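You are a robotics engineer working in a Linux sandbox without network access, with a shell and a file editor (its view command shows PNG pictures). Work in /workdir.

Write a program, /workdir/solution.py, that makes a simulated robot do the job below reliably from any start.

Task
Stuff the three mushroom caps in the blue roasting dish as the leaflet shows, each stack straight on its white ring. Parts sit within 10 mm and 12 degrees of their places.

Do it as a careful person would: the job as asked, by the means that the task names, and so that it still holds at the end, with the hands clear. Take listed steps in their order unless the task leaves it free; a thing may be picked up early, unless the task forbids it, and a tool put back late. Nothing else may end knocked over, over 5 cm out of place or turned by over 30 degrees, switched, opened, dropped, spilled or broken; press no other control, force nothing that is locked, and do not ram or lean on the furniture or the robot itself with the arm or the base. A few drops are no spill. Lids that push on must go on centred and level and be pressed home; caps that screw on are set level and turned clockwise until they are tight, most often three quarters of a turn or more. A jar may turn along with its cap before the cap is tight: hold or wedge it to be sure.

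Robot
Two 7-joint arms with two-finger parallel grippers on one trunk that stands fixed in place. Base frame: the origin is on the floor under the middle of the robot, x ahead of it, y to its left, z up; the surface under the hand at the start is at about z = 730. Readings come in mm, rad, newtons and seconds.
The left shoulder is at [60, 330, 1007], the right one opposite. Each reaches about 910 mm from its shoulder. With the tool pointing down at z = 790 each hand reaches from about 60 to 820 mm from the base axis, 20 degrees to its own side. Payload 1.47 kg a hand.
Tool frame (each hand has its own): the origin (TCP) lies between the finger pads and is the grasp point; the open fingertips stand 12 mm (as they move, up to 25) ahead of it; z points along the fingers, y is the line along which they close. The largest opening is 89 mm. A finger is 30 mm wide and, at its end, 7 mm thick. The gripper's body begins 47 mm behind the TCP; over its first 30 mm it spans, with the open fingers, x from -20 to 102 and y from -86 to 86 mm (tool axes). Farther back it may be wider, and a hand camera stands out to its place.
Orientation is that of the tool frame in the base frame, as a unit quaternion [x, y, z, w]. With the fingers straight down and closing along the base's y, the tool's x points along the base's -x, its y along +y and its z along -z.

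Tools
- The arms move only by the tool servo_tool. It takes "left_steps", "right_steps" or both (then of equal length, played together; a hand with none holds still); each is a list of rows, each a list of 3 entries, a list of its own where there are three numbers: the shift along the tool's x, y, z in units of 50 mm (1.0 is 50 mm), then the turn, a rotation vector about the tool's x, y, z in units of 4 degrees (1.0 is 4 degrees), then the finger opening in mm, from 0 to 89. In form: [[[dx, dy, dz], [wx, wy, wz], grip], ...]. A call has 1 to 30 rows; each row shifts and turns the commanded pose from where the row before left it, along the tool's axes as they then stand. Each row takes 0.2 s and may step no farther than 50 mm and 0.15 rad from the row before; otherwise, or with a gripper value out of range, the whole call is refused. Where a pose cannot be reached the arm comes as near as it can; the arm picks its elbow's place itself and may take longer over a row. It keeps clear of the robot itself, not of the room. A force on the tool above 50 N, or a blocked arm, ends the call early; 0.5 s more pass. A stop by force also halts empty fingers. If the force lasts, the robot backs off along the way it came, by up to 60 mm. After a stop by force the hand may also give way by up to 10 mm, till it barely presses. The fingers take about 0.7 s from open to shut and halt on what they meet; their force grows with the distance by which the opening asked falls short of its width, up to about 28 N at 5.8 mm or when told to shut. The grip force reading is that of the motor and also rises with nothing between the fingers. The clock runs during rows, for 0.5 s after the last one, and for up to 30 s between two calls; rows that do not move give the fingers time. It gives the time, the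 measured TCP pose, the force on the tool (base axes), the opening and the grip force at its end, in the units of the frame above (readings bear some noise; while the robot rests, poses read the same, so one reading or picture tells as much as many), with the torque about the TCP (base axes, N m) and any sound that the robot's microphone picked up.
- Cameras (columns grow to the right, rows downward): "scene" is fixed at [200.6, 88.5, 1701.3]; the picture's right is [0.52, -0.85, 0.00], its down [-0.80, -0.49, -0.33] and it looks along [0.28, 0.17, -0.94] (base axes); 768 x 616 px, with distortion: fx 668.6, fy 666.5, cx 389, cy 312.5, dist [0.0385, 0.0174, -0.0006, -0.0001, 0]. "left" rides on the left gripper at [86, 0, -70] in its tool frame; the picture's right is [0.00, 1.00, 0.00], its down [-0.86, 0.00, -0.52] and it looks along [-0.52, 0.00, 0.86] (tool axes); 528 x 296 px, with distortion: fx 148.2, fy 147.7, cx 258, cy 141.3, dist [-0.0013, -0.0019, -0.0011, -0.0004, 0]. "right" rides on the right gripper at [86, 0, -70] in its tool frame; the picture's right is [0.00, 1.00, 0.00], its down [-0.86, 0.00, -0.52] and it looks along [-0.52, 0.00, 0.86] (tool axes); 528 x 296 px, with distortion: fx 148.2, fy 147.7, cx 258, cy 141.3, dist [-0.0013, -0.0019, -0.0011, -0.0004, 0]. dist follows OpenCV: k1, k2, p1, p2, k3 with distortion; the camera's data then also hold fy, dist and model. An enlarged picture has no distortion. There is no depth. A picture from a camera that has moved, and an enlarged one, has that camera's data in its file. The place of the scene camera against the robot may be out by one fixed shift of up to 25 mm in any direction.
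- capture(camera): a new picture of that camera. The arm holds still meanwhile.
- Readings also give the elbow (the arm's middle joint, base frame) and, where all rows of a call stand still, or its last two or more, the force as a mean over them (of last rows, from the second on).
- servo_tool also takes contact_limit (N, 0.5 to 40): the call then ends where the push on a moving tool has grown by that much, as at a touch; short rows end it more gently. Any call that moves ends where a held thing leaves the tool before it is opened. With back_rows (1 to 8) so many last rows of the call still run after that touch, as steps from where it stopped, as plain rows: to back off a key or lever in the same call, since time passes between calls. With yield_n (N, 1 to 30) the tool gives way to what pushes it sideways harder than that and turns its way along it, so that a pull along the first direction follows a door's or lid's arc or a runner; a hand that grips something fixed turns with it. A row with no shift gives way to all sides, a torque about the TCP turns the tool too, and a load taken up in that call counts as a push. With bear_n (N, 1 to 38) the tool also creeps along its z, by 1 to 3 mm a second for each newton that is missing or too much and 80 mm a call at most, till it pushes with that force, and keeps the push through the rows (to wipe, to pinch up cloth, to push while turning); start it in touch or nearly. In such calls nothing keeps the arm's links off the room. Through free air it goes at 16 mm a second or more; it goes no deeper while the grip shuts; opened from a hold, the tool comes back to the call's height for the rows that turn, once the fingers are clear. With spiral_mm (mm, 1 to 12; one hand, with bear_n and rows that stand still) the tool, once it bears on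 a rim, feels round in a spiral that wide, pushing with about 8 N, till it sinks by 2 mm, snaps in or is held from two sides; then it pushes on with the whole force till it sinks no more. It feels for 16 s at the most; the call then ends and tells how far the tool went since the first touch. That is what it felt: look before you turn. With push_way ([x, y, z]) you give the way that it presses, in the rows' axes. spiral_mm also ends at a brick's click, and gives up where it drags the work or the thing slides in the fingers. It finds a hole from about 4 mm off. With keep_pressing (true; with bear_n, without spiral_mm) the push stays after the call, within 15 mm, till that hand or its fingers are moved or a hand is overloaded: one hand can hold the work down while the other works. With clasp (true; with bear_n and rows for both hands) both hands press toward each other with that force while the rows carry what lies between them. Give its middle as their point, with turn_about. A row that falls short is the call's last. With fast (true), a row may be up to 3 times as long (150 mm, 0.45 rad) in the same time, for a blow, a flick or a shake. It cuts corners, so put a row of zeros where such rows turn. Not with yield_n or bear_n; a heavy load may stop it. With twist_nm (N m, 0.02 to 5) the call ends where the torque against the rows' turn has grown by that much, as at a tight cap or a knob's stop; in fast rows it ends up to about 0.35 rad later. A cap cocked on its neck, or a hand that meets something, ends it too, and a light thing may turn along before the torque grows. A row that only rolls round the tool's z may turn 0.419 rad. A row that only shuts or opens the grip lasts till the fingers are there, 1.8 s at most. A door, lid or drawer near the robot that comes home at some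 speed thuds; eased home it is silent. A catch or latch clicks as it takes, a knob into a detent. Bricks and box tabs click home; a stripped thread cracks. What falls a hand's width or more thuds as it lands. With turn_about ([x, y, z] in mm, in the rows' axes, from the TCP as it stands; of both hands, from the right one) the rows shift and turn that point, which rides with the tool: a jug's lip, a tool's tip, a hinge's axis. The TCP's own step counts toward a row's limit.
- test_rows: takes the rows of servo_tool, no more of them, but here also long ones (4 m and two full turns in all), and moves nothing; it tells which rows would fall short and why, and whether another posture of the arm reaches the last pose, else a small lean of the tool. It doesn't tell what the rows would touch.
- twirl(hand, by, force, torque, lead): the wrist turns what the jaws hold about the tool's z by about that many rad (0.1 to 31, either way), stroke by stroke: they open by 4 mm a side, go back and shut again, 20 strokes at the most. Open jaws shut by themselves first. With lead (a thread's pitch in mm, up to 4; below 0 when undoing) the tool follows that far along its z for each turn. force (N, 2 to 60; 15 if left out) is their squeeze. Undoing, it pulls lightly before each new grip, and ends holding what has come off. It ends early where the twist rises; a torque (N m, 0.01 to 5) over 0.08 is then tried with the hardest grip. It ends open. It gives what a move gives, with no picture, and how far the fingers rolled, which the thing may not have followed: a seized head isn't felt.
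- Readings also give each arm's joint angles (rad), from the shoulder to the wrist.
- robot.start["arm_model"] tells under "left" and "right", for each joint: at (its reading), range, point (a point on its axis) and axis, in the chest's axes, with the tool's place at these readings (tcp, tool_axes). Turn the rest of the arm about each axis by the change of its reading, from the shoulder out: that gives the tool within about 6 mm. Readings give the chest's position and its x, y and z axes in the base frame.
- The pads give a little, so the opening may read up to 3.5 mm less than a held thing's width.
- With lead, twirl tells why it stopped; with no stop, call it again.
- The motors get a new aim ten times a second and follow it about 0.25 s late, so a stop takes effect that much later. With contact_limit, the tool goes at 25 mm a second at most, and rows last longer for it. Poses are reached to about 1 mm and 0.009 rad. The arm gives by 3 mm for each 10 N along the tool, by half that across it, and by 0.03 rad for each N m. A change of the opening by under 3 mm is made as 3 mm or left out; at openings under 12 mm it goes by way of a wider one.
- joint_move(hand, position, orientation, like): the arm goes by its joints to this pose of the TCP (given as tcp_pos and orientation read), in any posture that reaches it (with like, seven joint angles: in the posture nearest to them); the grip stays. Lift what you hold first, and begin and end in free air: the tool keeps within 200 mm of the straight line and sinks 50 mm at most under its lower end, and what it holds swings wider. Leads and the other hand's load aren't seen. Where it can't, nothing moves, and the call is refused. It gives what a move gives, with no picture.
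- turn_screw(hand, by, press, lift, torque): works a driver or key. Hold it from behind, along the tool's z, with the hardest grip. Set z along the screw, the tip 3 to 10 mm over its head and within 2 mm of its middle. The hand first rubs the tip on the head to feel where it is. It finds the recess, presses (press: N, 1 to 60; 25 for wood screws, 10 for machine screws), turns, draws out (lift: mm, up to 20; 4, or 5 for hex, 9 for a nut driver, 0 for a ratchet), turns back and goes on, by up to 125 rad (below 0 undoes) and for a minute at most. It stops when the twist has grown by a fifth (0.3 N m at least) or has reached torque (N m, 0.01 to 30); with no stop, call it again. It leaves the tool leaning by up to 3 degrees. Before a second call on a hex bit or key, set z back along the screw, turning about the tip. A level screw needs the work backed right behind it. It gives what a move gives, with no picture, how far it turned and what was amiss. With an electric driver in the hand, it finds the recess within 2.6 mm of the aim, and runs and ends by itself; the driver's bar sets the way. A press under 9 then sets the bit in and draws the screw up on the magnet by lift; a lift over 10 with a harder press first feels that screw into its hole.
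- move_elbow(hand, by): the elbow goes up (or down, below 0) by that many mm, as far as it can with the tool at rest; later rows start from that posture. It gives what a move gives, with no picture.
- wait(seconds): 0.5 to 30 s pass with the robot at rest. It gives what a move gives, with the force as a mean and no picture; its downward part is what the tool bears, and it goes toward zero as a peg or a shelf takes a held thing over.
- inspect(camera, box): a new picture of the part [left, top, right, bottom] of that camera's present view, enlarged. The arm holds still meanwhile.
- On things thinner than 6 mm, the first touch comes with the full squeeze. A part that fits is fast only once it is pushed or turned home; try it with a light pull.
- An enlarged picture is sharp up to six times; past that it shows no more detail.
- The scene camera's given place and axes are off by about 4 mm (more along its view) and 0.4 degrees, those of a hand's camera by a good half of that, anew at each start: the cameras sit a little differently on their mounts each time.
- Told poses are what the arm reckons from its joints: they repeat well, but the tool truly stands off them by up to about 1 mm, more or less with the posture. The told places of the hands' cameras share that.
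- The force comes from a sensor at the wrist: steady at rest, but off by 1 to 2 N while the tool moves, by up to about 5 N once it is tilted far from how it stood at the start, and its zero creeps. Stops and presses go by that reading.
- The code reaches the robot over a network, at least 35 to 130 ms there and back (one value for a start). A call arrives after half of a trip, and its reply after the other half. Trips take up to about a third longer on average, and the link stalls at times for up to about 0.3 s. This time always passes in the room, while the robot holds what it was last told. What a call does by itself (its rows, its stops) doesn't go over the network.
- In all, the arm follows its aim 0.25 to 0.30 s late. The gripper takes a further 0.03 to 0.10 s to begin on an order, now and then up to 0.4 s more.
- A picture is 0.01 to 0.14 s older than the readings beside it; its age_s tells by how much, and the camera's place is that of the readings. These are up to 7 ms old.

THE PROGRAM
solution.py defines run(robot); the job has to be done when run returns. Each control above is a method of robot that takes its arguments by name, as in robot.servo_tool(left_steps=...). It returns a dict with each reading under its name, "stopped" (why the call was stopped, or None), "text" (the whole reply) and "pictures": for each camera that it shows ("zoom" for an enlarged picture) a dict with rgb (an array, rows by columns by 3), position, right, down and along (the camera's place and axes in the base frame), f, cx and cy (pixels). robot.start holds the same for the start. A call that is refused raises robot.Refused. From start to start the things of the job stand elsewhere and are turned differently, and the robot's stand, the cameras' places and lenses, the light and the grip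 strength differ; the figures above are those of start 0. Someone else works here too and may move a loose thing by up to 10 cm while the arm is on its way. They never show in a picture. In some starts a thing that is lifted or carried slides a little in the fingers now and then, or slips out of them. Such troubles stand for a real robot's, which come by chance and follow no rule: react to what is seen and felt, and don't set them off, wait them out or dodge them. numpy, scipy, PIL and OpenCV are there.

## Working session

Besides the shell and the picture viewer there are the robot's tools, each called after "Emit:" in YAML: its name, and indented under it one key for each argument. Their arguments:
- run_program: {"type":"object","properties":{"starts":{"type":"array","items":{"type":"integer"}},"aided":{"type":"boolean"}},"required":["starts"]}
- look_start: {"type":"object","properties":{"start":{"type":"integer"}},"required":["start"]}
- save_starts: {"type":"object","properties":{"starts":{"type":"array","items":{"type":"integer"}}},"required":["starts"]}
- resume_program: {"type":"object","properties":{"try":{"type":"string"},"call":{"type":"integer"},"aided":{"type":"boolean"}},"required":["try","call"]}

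Start 0 reads:
time: 0.0
left_tcp_pos: [456.5, 290.9, 968.9]
left_orientation: [0.0, 1.0, 0.0, 0.0]
left_wrist_force: [0.0, 0.0, 0.0]
left_torque: [0.0, 0.0, 0.0]
left_grip_width: 88.8
left_gripper_force: 0.0
left_joint angles: [1.328, -0.55, -1.065, 2.257, -0.508, 1.218, -2.618]
left_elbow: [73.1, 469.1, 1270.1]
right_tcp_pos: [452.0, -99.2, 1047.6]
right_orientation: [0.0, 1.0, 0.0, 0.0]
right_wrist_force: [0.0, 0.0, 0.0]
right_torque: [0.0, 0.0, 0.0]
right_grip_width: 88.8
right_gripper_force: 0.1
right_joint angles: [0.463, -0.084, 0.066, 1.902, 0.005, 1.321, -2.615]
right_elbow: [83.1, -315.0, 1303.2]
chest position: [-0.1, 0.3, 1006.9]
chest axes: [[1.0, 0.0, 0.0], [0.0, 1.0, 0.0], [0.0, 0.0, 1.0]]
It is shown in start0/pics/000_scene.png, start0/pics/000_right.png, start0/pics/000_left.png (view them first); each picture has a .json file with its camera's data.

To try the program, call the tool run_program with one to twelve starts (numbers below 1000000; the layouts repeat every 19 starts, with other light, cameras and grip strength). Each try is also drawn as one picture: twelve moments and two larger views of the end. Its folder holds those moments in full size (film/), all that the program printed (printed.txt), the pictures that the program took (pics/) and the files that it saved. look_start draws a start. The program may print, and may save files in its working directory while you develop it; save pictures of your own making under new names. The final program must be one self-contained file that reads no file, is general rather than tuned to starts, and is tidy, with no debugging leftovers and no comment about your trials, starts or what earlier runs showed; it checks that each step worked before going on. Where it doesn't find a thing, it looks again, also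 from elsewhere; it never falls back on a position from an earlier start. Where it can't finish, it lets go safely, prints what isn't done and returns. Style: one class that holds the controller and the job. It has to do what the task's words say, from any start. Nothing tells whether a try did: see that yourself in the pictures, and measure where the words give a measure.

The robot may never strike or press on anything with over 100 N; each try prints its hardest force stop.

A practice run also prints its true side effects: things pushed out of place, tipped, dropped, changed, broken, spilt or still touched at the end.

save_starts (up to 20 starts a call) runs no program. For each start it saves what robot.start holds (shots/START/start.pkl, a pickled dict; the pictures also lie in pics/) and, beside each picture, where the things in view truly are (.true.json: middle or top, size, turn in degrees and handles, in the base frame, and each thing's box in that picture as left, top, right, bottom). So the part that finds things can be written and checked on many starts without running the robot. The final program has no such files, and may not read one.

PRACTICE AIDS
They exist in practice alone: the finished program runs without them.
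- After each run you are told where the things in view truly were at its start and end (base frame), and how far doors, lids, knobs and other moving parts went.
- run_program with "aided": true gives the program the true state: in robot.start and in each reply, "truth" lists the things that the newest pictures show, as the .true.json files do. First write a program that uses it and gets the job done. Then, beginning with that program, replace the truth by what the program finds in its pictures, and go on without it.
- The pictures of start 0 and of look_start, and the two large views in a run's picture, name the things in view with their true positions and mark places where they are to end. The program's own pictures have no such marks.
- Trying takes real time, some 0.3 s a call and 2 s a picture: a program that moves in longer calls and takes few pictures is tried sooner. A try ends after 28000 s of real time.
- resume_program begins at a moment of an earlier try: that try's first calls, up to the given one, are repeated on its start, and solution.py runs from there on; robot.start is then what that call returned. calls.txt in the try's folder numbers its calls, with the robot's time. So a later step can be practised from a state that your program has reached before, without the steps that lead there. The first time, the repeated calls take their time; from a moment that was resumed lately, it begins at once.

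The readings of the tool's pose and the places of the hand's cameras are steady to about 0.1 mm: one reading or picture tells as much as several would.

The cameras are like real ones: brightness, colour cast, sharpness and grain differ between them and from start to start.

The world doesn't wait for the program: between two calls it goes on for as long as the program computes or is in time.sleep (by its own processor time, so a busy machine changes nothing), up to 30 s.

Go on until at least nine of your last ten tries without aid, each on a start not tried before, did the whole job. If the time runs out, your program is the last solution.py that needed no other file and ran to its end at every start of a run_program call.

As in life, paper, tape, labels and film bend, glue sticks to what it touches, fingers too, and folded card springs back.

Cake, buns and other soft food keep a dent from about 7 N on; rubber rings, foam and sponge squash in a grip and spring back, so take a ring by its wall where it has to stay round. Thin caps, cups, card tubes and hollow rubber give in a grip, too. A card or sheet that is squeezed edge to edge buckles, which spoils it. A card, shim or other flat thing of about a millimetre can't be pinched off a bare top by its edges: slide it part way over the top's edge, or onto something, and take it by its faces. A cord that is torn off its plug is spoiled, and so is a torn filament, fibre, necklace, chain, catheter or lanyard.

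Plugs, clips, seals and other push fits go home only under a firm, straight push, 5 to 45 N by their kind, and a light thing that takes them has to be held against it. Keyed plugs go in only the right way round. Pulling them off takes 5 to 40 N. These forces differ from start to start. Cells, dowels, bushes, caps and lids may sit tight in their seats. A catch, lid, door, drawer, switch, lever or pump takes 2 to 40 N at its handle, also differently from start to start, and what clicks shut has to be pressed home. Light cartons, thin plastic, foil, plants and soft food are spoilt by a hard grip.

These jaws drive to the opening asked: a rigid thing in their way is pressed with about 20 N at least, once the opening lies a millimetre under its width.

```bash
cd /workdir; ls -laR . | head -50; cat start0/pics/*.json; nproc; free -g
```

```text
.:
total 16
drwxr-xr-x  4 agent agent 4096 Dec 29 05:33 .
drwxr-xr-x 22 root  root  4096 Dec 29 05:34 ..
drwxr-xr-x  2 agent agent 4096 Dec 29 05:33 pics
drwxr-xr-x  3 agent agent 4096 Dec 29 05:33 start0

./pics:
total 8
drwxr-xr-x 2 agent agent 4096 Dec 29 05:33 .
drwxr-xr-x 4 agent agent 4096 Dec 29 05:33 ..

./start0:
total 12
drwxr-xr-x 3 agent agent 4096 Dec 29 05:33 .
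drwxr-xr-x 4 agent agent 4096 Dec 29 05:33 ..
drwxr-xr-x 2 agent agent 4096 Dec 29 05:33 pics

./start0/pics:
total 1152
drwxr-xr-x 2 agent agent   4096 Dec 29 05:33 .
drwxr-xr-x 3 agent agent   4096 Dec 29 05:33 ..
-rw-r--r-- 1 agent agent    276 Jan  1  1970 000_left.json
-rw-r--r-- 1 agent agent 255480 Jan  1  1970 000_left.png
-rw-r--r-- 1 agent agent    272 Jan  1  1970 000_right.json
-rw-r--r-- 1 agent agent 257344 Jan  1  1970 000_right.png
-rw-r--r-- 1 agent agent    273 Jan  1  1970 000_scene.json
-rw-r--r-- 1 agent agent 640486 Jan  1  1970 000_scene.png
{"position": [370.2, 290.7, 1039.1], "right": [-0.0013, 1.0, -0.0015], "down": [0.8562, 0.0019, 0.5167], "along": [0.5167, -0.0007, -0.8562], "f": 148.2, "cx": 258.0, "cy": 141.3, "fy": 147.7, "dist": [-0.0013, -0.0019, -0.0011, -0.0004, 0], "model": "radial", "age_s": 0.046}{"position": [366.1, -99.6, 1117.9], "right": [-0.0011, 1.0, -0.0], "down": [0.8562, 0.0009, 0.5166], "along": [0.5166, 0.0006, -0.8562], "f": 148.2, "cx": 258.0, "cy": 141.3, "fy": 147.7, "dist": [-0.0013, -0.0019, -0.0011, -0.0004, 0], "model": "radial", "age_s": 0.033}{"position": [200.6, 88.5, 1701.3], "right": [0.5234, -0.8521, 0.0], "down": [-0.8035, -0.4935, -0.333], "along": [0.2837, 0.1743, -0.9429], "f": 668.6, "cx": 389.0, "cy": 312.5, "fy": 666.5, "dist": [0.0385, 0.0174, -0.0006, -0.0001, 0], "model": "radial", "age_s": 0.057}2
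               total        used        free      shared  buff/cache   available
Mem:               3           0           3           0           0           3
Swap:              0           0           0
```

View /workdir/start0/pics/000_scene.png

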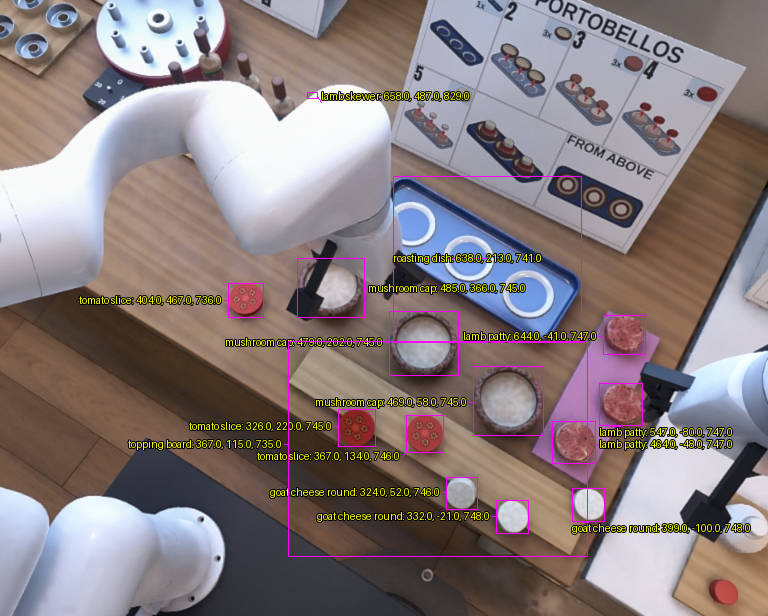

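View /workdir/start0/pics/000_right.png

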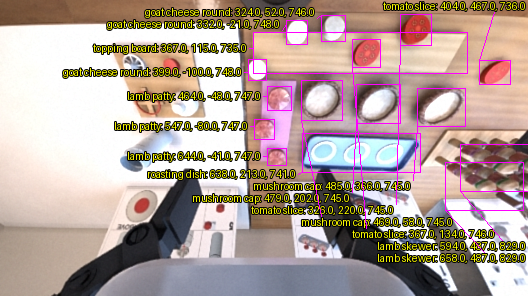

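View /workdir/start0/pics/000_left.png

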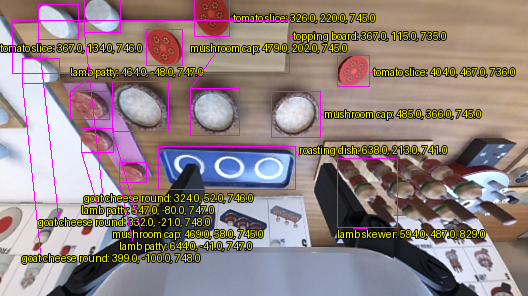

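```bash
cd /workdir; cat > solution.py <<'E'
import numpy as np
def run(robot):
    print(robot.start.keys())
    print(robot.start.get('text'))
    print(robot.start.get('truth'))
    print(robot.start['arm_model'])
    print(dir(robot))
    r=robot.inspect(camera='scene', box=[390,0,750,260])
    print(r.keys(), r['text'])
    print({k:(v if k!='rgb' else v.shape) for k,v in r['pictures']['zoom'].items()})
    robot.inspect(camera='scene', box=[400,0,580,140])
    robot.inspect(camera='scene', box=[540,10,730,170])
    robot.inspect(camera='scene', box=[390,80,560,200])
    robot.inspect(camera='scene', box=[520,120,680,250])
    robot.inspect(camera='scene', box=[380,300,660,540])
    r=robot.inspect(camera='left', box=[100,50,330,200])
    print({k:(v if k!='rgb' else v.shape) for k,v in r['pictures']['zoom'].items()})
E
```

```text
(no output)
```

Emit:
run_program:
  starts: [0]
  aided: true

```text
start 0: the program ran to its end; ended at 1 s after 7 calls; force stops 0; side effects: none; picture: runs/001_start0/film.png
truly, at the start (base frame, mm): roasting dish middle [638.0, 213.0, 741.0], turned -93.0 degrees; mushroom cap middle [485.0, 366.0, 745.0], turned 91.0 degrees; lamb patty middle [464.0, -48.0, 747.0], turned 89.0 degrees; tomato slice middle [404.0, 467.0, 736.0], turned -14.0 degrees; goat cheese round middle [324.0, 52.0, 746.0], turned -164.0 degrees; mushroom cap middle [479.0, 202.0, 745.0], turned 126.0 degrees; lamb patty middle [547.0, -80.0, 747.0], turned 8.0 degrees; tomato slice middle [326.0, 220.0, 745.0], turned 149.0 degrees; goat cheese round middle [332.0, -21.0, 748.0], turned -52.0 degrees; mushroom cap middle [469.0, 58.0, 745.0], turned -175.0 degrees; lamb patty middle [644.0, -41.0, 747.0], turned -46.0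 degrees; tomato slice middle [367.0, 134.0, 746.0], turned 140.0 degrees; goat cheese round middle [399.0, -100.0, 748.0], turned 163.0 degrees; lamb skewer middle [594.0, 487.0, 829.0], turned 90.0 degrees; topping board middle [367.0, 115.0, 735.0], turned -90.0 degrees; lamb skewer middle [658.0, 487.0, 829.0], turned 137.0 degrees
truly, at the end (base frame, mm): roasting dish middle [638.0, 213.0, 741.0], turned -93.0 degrees; mushroom cap middle [485.0, 366.0, 745.0], turned 91.0 degrees; lamb patty middle [464.0, -48.0, 747.0], turned 89.0 degrees; tomato slice middle [404.0, 467.0, 736.0], turned -14.0 degrees; goat cheese round middle [324.0, 52.0, 746.0], turned -164.0 degrees; mushroom cap middle [479.0, 202.0, 745.0], turned 126.0 degrees; lamb patty middle [547.0, -80.0, 747.0], turned 8.0 degrees; tomato slice middle [326.0, 220.0, 745.0], turned 149.0 degrees; goat cheese round middle [332.0, -21.0, 748.0], turned -52.0 degrees; mushroom cap middle [469.0, 58.0, 745.0], turned -175.0 degrees; lamb patty middle [644.0, -41.0, 747.0], turned -46.0 degrees; tomato slice middle [367.0, 134.0, 746.0], turned 140.0 degrees; goat cheese round middle [399.0, -100.0, 748.0], turned 163.0 degrees; lamb skewer middle [594.0, 487.0, 829.0], turned 90.0 degrees; topping board middle [367.0, 115.0, 735.0], turned -90.0 degrees; lamb skewer middle [658.0, 487.0, 829.0], turned 137.0 degrees
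5236, 3.15905], [-3.05433, 3.05433], [-1.65806, 3.10669], [-3.05433, 3.05433]], 'point': [[60.0, 330.0, 0.0], [60.0, 330.0, 0.0], [23.2, 478.6, 249.8], [73.0, 468.6, 263.1], [390.6, 328.9, 208.8], [390.6, 328.9, 208.8], [456.5, 290.9, 111.8]], 'axis': [[0.0, 0.0, -1.0], [0.9708, 0.2401, 0.0], [0.1254, -0.5073, -0.8526], [0.2914, 0.8403, -0.4571], [-0.8132, 0.4692, 0.3443], [0.4997, 0.8662, -0.0001], [-0.0008, 0.0005, 1.0]], 'slides': [False, False, False, False, False, False, False], 'tcp': [456.6, 290.8, -38.0], 'tool_axes': [[-1.0, -0.0002, -0.0008], [-0.0002, 1.0, -0.0005], [0.0008, -0.0005, -1.0]]}, 'right': {'at': [0.46304, -0.0843, 0.06597, 1.90276, 0.00593, 1.32209, -2.61433], 'range': [[-3.05433, 3.05433], [-2.02458, 2.05949], [-3.05433, 3.05433], [-0.05236, 3.15905], [-3.05433, 3.05433], [-1.65806, 3.10669], [-3.05433, 3.05433]], 'point': [[60.0, -330.0, 0.0], [60.0, -330.0, 0.0], [37.9, -341.0, 292.0], [83.1, -314.6, 296.4], [386.2, -137.5, 287.5], [386.2, -137.5, 287.5], [452.0, -99.2, 190.5]], 'axis': [[0.0, 0.0, 1.0], [-0.4467, 0.8947, 0.0], [-0.0753, -0.0376, 0.9965], [-0.5045, 0.8634, -0.0055], [0.8377, 0.4879, -0.2454], [-0.5032, 0.8642, 0.0003], [0.0006, 0.0006, -1.0]], 'slides': [False, False, False, False, False, False, False], 'tcp': [452.0, -99.1, 40.7], 'tool_axes': [[-1.0, 0.0, -0.0006], [0.0, 1.0, 0.0006], [0.0006, 0.0006, -1.0]]}}
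['Refused', '__class__', '__delattr__', '__dict__', '__dir__', '__doc__', '__eq__', '__firstlineno__', '__format__', '__ge__', '__getattr__', '__getattribute__', '__getstate__', '__gt__', '__hash__', '__init__', '__init_subclass__', '__le__', '__lt__', '__module__', '__ne__', '__new__', '__reduce__', '__reduce_ex__', '__repr__', '__setattr__', '__sizeof__', '__static_attributes__', '__str__', '__subclasshook__', '__weakref__', '_answer', '_n', 'start']
dict_keys(['stopped', 'text', '2.16 times; it has an f, cx and cy of its own', 'truth', 'pictures']) 2.16 times; it has an f, cx and cy of its own
{'position': array([ 200.6,   88.5, 1701.3]), 'right': array([ 0.5234, -0.8521,  0.    ]), 'down': array([-0.8035, -0.4935, -0.333 ]), 'along': array([ 0.2837,  0.1743, -0.9429]), 'f': 1444.0, 'cx': -2.2, 'cy': 671.1, 'age_s': 0.101, 'rgb': (614, 768, 3)}
{'position': array([ 370.2,  290.7, 1039.1]), 'right': array([-0.0012,  1.    , -0.0016]), 'down': array([0.8562, 0.0019, 0.5167]), 'along': array([ 5.167e-01, -7.000e-04, -8.562e-01]), 'f': 290.3, 'cx': 348.7, 'cy': 179.7, 'age_s': 0.054, 'rgb': (296, 528, 3)}
```

Emit:
save_starts:
  starts: [0,1,2,3,4,5,6,7,8,9,10,11,12,13,14,15,16,17,18]

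```text
shots/0: start.pkl, pics/000_scene.true.json, pics/000_right.true.json, pics/000_left.true.json
shots/1: start.pkl, pics/000_scene.true.json, pics/000_right.true.json, pics/000_left.true.json
shots/2: start.pkl, pics/000_scene.true.json, pics/000_right.true.json, pics/000_left.true.json
shots/3: start.pkl, pics/000_scene.true.json, pics/000_right.true.json, pics/000_left.true.json
shots/4: start.pkl, pics/000_scene.true.json, pics/000_right.true.json, pics/000_left.true.json
shots/5: start.pkl, pics/000_scene.true.json, pics/000_right.true.json, pics/000_left.true.json
shots/6: start.pkl, pics/000_scene.true.json, pics/000_right.true.json, pics/000_left.true.json
shots/7: start.pkl, pics/000_scene.true.json, pics/000_right.true.json, pics/000_left.true.json
shots/8: start.pkl, pics/000_scene.true.json, pics/000_right.true.json, pics/000_left.true.json
shots/9: start.pkl, pics/000_scene.true.json, pics/000_right.true.json, pics/000_left.true.json
shots/10: start.pkl, pics/000_scene.true.json, pics/000_right.true.json, pics/000_left.true.json
shots/11: start.pkl, pics/000_scene.true.json, pics/000_right.true.json, pics/000_left.true.json
shots/12: start.pkl, pics/000_scene.true.json, pics/000_right.true.json, pics/000_left.true.json
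shots/13: start.pkl, pics/000_scene.true.json, pics/000_right.true.json, pics/000_left.true.json
shots/14: start.pkl, pics/000_scene.true.json, pics/000_right.true.json, pics/000_left.true.json
shots/15: start.pkl, pics/000_scene.true.json, pics/000_right.true.json, pics/000_left.true.json
shots/16: start.pkl, pics/000_scene.true.json, pics/000_right.true.json, pics/000_left.true.json
shots/17: start.pkl, pics/000_scene.true.json, pics/000_right.true.json, pics/000_left.true.json
shots/18: start.pkl, pics/000_scene.true.json, pics/000_right.true.json, pics/000_left.true.json
```

```bash
cd /workdir; ls -R runs | head -50; head -c 6000 runs/001_start0/printed.txt; echo; cat shots/0/pics/000_scene.true.json
```

```text
runs:
001_start0

runs/001_start0:
calls.txt
film
film.png
pics
printed.txt
solution.py

runs/001_start0/film:
00_0s.png
01_0s.png
02_0s.png
03_0s.png
04_0s.png
05_0s.png
06_1s.png
07_1s.png
08_1s.png
09_1s.png
10_1s.png
11_1s.png

runs/001_start0/pics:
000_left.json
000_left.png
000_right.json
000_right.png
000_scene.json
000_scene.png
001_zoom.json
001_zoom.png
002_zoom.json
002_zoom.png
003_zoom.json
003_zoom.png
004_zoom.json
004_zoom.png
005_zoom.json
005_zoom.png
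006_zoom.json
006_zoom.png
007_zoom.json
007_zoom.png
dict_keys(['stopped', 'text', 'time', 'left_tcp_pos', 'left_orientation', 'left_wrist_force', 'left_torque', 'left_grip_width', 'left_gripper_force', 'left_joint angles', 'left_elbow', 'right_tcp_pos', 'right_orientation', 'right_wrist_force', 'right_torque', 'right_grip_width', 'right_gripper_force', 'right_joint angles', 'right_elbow', 'chest position', 'chest axes', 'truth', 'pictures', 'arm_model'])
time: 0.0
left_tcp_pos: [456.5, 290.9, 968.9]
left_orientation: [0.0, 1.0, 0.0, 0.0]
left_wrist_force: [0.0, 0.0, 0.0]
left_torque: [0.0, 0.0, 0.0]
left_grip_width: 88.8
left_gripper_force: 0.0
left_joint angles: [1.328, -0.55, -1.065, 2.257, -0.508, 1.218, -2.618]
left_elbow: [73.1, 469.1, 1270.1]
right_tcp_pos: [452.0, -99.2, 1047.6]
right_orientation: [0.0, 1.0, 0.0, 0.0]
right_wrist_force: [0.0, 0.0, 0.0]
right_torque: [0.0, 0.0, 0.0]
right_grip_width: 88.8
right_gripper_force: 0.1
right_joint angles: [0.463, -0.084, 0.066, 1.902, 0.005, 1.321, -2.615]
right_elbow: [83.1, -315.0, 1303.2]
chest position: [-0.1, 0.3, 1006.9]
chest axes: [[1.0, 0.0, 0.0], [0.0, 1.0, 0.0], [0.0, 0.0, 1.0]]
[{'name': 'roasting dish', 'centre': [638.0, 213.0, 741.0], 'size': [335.0, 125.0, 22.0], 'yaw': -93.0, 'tilt': 0, 'foot_top_z': [730.0, 752.0]}, {'name': 'mushroom cap', 'centre': [485.0, 366.0, 745.0], 'size': [97.0, 95.0, 31.0], 'yaw': 91.0, 'tilt': 0, 'foot_top_z': [730.0, 761.0]}, {'name': 'lamb patty', 'centre': [464.0, -48.0, 747.0], 'size': [57.0, 57.0, 19.0], 'yaw': 89.0, 'tilt': 0, 'foot_top_z': [738.0, 757.0]}, {'name': 'tomato slice', 'centre': [404.0, 467.0, 736.0], 'size': [52.0, 52.0, 12.0], 'yaw': -14.0, 'tilt': 0, 'foot_top_z': [730.0, 742.0]}, {'name': 'goat cheese round', 'centre': [324.0, 52.0, 746.0], 'size': [40.0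, 40.0, 16.0], 'yaw': -164.0, 'tilt': 31, 'foot_top_z': [727.0, 765.0]}, {'name': 'mushroom cap', 'centre': [479.0, 202.0, 745.0], 'size': [97.0, 95.0, 31.0], 'yaw': 126.0, 'tilt': 0, 'foot_top_z': [730.0, 761.0]}, {'name': 'lamb patty', 'centre': [547.0, -80.0, 747.0], 'size': [57.0, 57.0, 19.0], 'yaw': 8.0, 'tilt': 0, 'foot_top_z': [738.0, 757.0]}, {'name': 'tomato slice', 'centre': [326.0, 220.0, 745.0], 'size': [52.0, 52.0, 12.0], 'yaw': 149.0, 'tilt': 22, 'foot_top_z': [726.0, 764.0]}, {'name': 'goat cheese round', 'centre': [332.0, -21.0, 748.0], 'size': [40.0, 40.0, 16.0], 'yaw': -52.0, 'tilt': 0, 'foot_top_z': [740.0, 756.0]}, {'name': 'mushroom cap', 'centre': [469.0, 58.0, 745.0], 'size': [97.0, 95.0, 31.0], 'yaw': -175.0, 'tilt': 0, 'foot_top_z': [730.0, 761.0]}, {'name': 'lamb patty', 'centre': [644.0, -41.0, 747.0], 'size': [57.0, 57.0, 19.0], 'yaw': -46.0, 'tilt': 0, 'foot_top_z': [738.0, 757.0]}, {'name': 'tomato slice', 'centre': [367.0, 134.0, 746.0], 'size': [52.0, 52.0, 12.0], 'yaw': 140.0, 'tilt': 0, 'foot_top_z': [740.0, 752.0]}, {'name': 'goat cheese round', 'centre': [399.0, -100.0, 748.0], 'size': [40.0, 40.0, 16.0], 'yaw': 163.0, 'tilt': 0, 'foot_top_z': [740.0, 756.0]}, {'name': 'lamb skewer', 'centre': [594.0, 487.0, 829.0], 'size': [31.0, 29.0, 178.0], 'yaw': 90.0, 'tilt': 2, 'foot_top_z': [739.0, 919.0]}, {'name': 'topping board', 'centre': [367.0, 115.0, 735.0], 'size': [450.0, 75.0, 10.0], 'yaw': -90.0, 'tilt': 0, 'foot_top_z': [730.0, 740.0]}, {'name': 'lamb skewer', 'centre': [658.0, 487.0, 829.0], 'size': [31.0, 29.0, 178.0], 'yaw': 137.0, 'tilt': 2, 'foot_top_z': [739.0, 919.0]}]
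{'left': {'at': [1.32837, -0.54978, -1.065, 2.25689, -0.50841, 1.21841, -2.61817], 'range': [[-3.05433, 3.05433], [-2.02458, 2.05949], [-3.05433, 3.05433], [-0.05236, 3.15905], [-3.05433, 3.05433], [-1.65806, 3.10669], [-3.05433, 3.05433]], 'point': [[60.0, 330.0, 0.0], [60.0, 330.0, 0.0], [23.2, 478.6, 249.8], [73.0, 468.6, 263.1], [390.6, 328.9, 208.8], [390.6, 328.9, 208.8], [456.5, 290.9, 111.8]], 'axis': [[0.0, 0.0, -1.0], [0.9708, 0.2401, 0.0], [0.1254, -0.5073, -0.8526], [0.2914, 0.8403, -0.4571], [-0.8132, 0.4692, 0.3443], [0.4997, 0.8662, -0.0001], [-0.0008, 0.0005, 1.0]], 'slides': [False, False, False, False, False, False, False], 'tcp': [456.6, 290.8, -38.0], 'tool_axes': [[-1.0, -0.0002, -0.0008], [-0.0002, 1.0, -0.0005], [0.0008, -0.0005, -1.0]]}, 'right': {'at': [0.46304, -0.0843, 0.06597, 1.90276, 0.00593, 1.32209, -2.61433], 'range': [[-3.05433, 3.05433], [-2.02458, 2.05949], [-3.05433, 3.05433], [-0.05236, 3.15905], [-3.05433, 3.05433], [-1.65806, 3.10669], [-3.05433, 3.05433]], 'point': [[60.0, -330.0, 0.0], [60.0, -330.0, 0.0], [37.9, -341.0, 292.0], [83.1, -314.6, 296.4], [386.2, -137.5, 287.5], [386.2, -137.5, 287.5], [452.0, -99.2, 190.5]], 'axis': [[0.0, 0.0, 1.0], [-0.4467, 0.8947, 0.0], [-0.0753, -0.0376, 0.9965], [-0.5045, 0.8634, -0.0055], [0.8377, 0.4879, -0.2454], [-0.5032, 0.8642, 0.0003], [0.0006, 0.0006, -1.0]], 'slides': [False, False, False, False, False, False, False], 'tcp': [452.0, -99.1, 40.7], 'tool_axes': [[-1.0, 0.0, -0.0006], [0.0, 1.0, 0.0006], [0.0006, 0.0006, -1.0]]}}
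['Refused', '__class__', '__delattr__', '__dict__', '__dir__', '__doc__', '__eq__', '__firstlineno__', '__format__', '__ge__', '__getattr__', '__getattribute__', '__getstate__', '__gt__', '__hash__', '__init__', '__init_subclass__', '__le__', '__lt__', '__module__', '__ne__', '__new__', '__reduce__', '__reduce_ex__', '__repr__', '__setattr__', '__sizeof__', '__static_attributes__', '__str__', '__subclasshook__', '__weakref__', '_answer', '_n', 'start']
dict_keys(['stopped', 'text', '2.16 times; it has an f, cx and cy of its own', 'truth', 'pictures']) 2.16 times; it has an f, cx and cy of its own
{'position': array([ 200.6,   88.5, 1701.3]), 'right': array([ 0.5234, -0.8521,  0.    ]), 'down': array([-0.8035, -0.4935, -0.333 ]), 'along': array([ 0.2837,  0.1743, -0.9429]), 'f': 1444.0, 'cx': -2.2, 'cy': 671.1, 'age_s': 0.101, 'rgb': (614, 768, 3)}
{'position': array([ 370.2,  290.7, 1039.1]), 'right': array([-0.0012,  1.    , -0.0016]), 'down': array([0.8562, 0.0019, 0.5167]), 'along': array([ 5.167e-01, -7.000e-04, -8.562e-01]), 'f': 290.3, 'cx': 348.7,
{"time_s": 0.0, "things": [{"name": "roasting dish", "centre": [638.0, 213.0, 741.0], "size": [335.0, 125.0, 22.0], "yaw": -93.0, "tilt": 0, "foot_top_z": [730.0, 752.0], "box": [393, 176, 581, 342]}, {"name": "mushroom cap", "centre": [485.0, 366.0, 745.0], "size": [97.0, 95.0, 31.0], "yaw": 91.0, "tilt": 0, "foot_top_z": [730.0, 761.0], "box": [297, 258, 364, 317]}, {"name": "lamb patty", "centre": [464.0, -48.0, 747.0], "size": [57.0, 57.0, 19.0], "yaw": 89.0, "tilt": 0, "foot_top_z": [738.0, 757.0], "box": [552, 421, 595, 463]}, {"name": "tomato slice", "centre": [404.0, 467.0, 736.0], "size": [52.0, 52.0, 12.0], "yaw": -14.0, "tilt": 0, "foot_top_z": [730.0, 742.0], "box": [228, 283, 263, 317]}, {"name": "goat cheese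 round", "centre": [324.0, 52.0, 746.0], "size": [40.0, 40.0, 16.0], "yaw": -164.0, "tilt": 31, "foot_top_z": [727.0, 765.0], "box": [446, 477, 477, 509]}, {"name": "mushroom cap", "centre": [479.0, 202.0, 745.0], "size": [97.0, 95.0, 31.0], "yaw": 126.0, "tilt": 0, "foot_top_z": [730.0, 761.0], "box": [389, 311, 458, 375]}, {"name": "lamb patty", "centre": [547.0, -80.0, 747.0], "size": [57.0, 57.0, 19.0], "yaw": 8.0, "tilt": 0, "foot_top_z": [738.0, 757.0], "box": [599, 383, 642, 425]}, {"name": "tomato slice", "centre": [326.0, 220.0, 745.0], "size": [52.0, 52.0, 12.0], "yaw": 149.0, "tilt": 22, "foot_top_z": [726.0, 764.0], "box": [338, 409, 375, 446]}, {"name": "goat cheese round", "centre": [332.0, -21.0, 748.0], "size": [40.0, 40.0, 16.0], "yaw": -52.0, "tilt": 0, "foot_top_z": [740.0, 756.0], "box": [496, 500, 528, 533]}, {"name": "mushroom cap", "centre": [469.0, 58.0, 745.0], "size": [97.0, 95.0, 31.0], "yaw": -175.0, "tilt": 0, "foot_top_z": [730.0, 761.0], "box": [473, 366, 543, 435]}, {"name": "lamb patty", "centre": [644.0, -41.0, 747.0], "size": [57.0, 57.0, 19.0], "yaw": -46.0, "tilt": 0, "foot_top_z": [738.0, 757.0], "box": [603, 315, 645, 354]}, {"name": "tomato slice", "centre": [367.0, 134.0, 746.0], "size": [52.0, 52.0, 12.0], "yaw": 140.0, "tilt": 0, "foot_top_z": [740.0, 752.0], "box": [406, 415, 443, 452]}, {"name": "goat cheese round", "centre": [399.0, -100.0, 748.0], "size": [40.0, 40.0, 16.0], "yaw": 163.0, "tilt": 0, "foot_top_z": [740.0, 756.0], "box": [572, 488, 604, 521]}, {"name": "lamb skewer", "centre": [594.0, 487.0, 829.0], "size": [31.0, 29.0, 178.0], "yaw": 90.0, "tilt": 2, "foot_top_z": [739.0, 919.0]}, {"name": "topping board", "centre": [367.0, 115.0, 735.0], "size": [450.0, 75.0, 10.0], "yaw": -90.0, "tilt": 0, "foot_top_z": [730.0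, 740.0], "box": [288, 341, 587, 556]}, {"name": "lamb skewer", "centre": [658.0, 487.0, 829.0], "size": [31.0, 29.0, 178.0], "yaw": 137.0, "tilt": 2, "foot_top_z": [739.0, 919.0], "box": [307, 92, 317, 98]}]}
```

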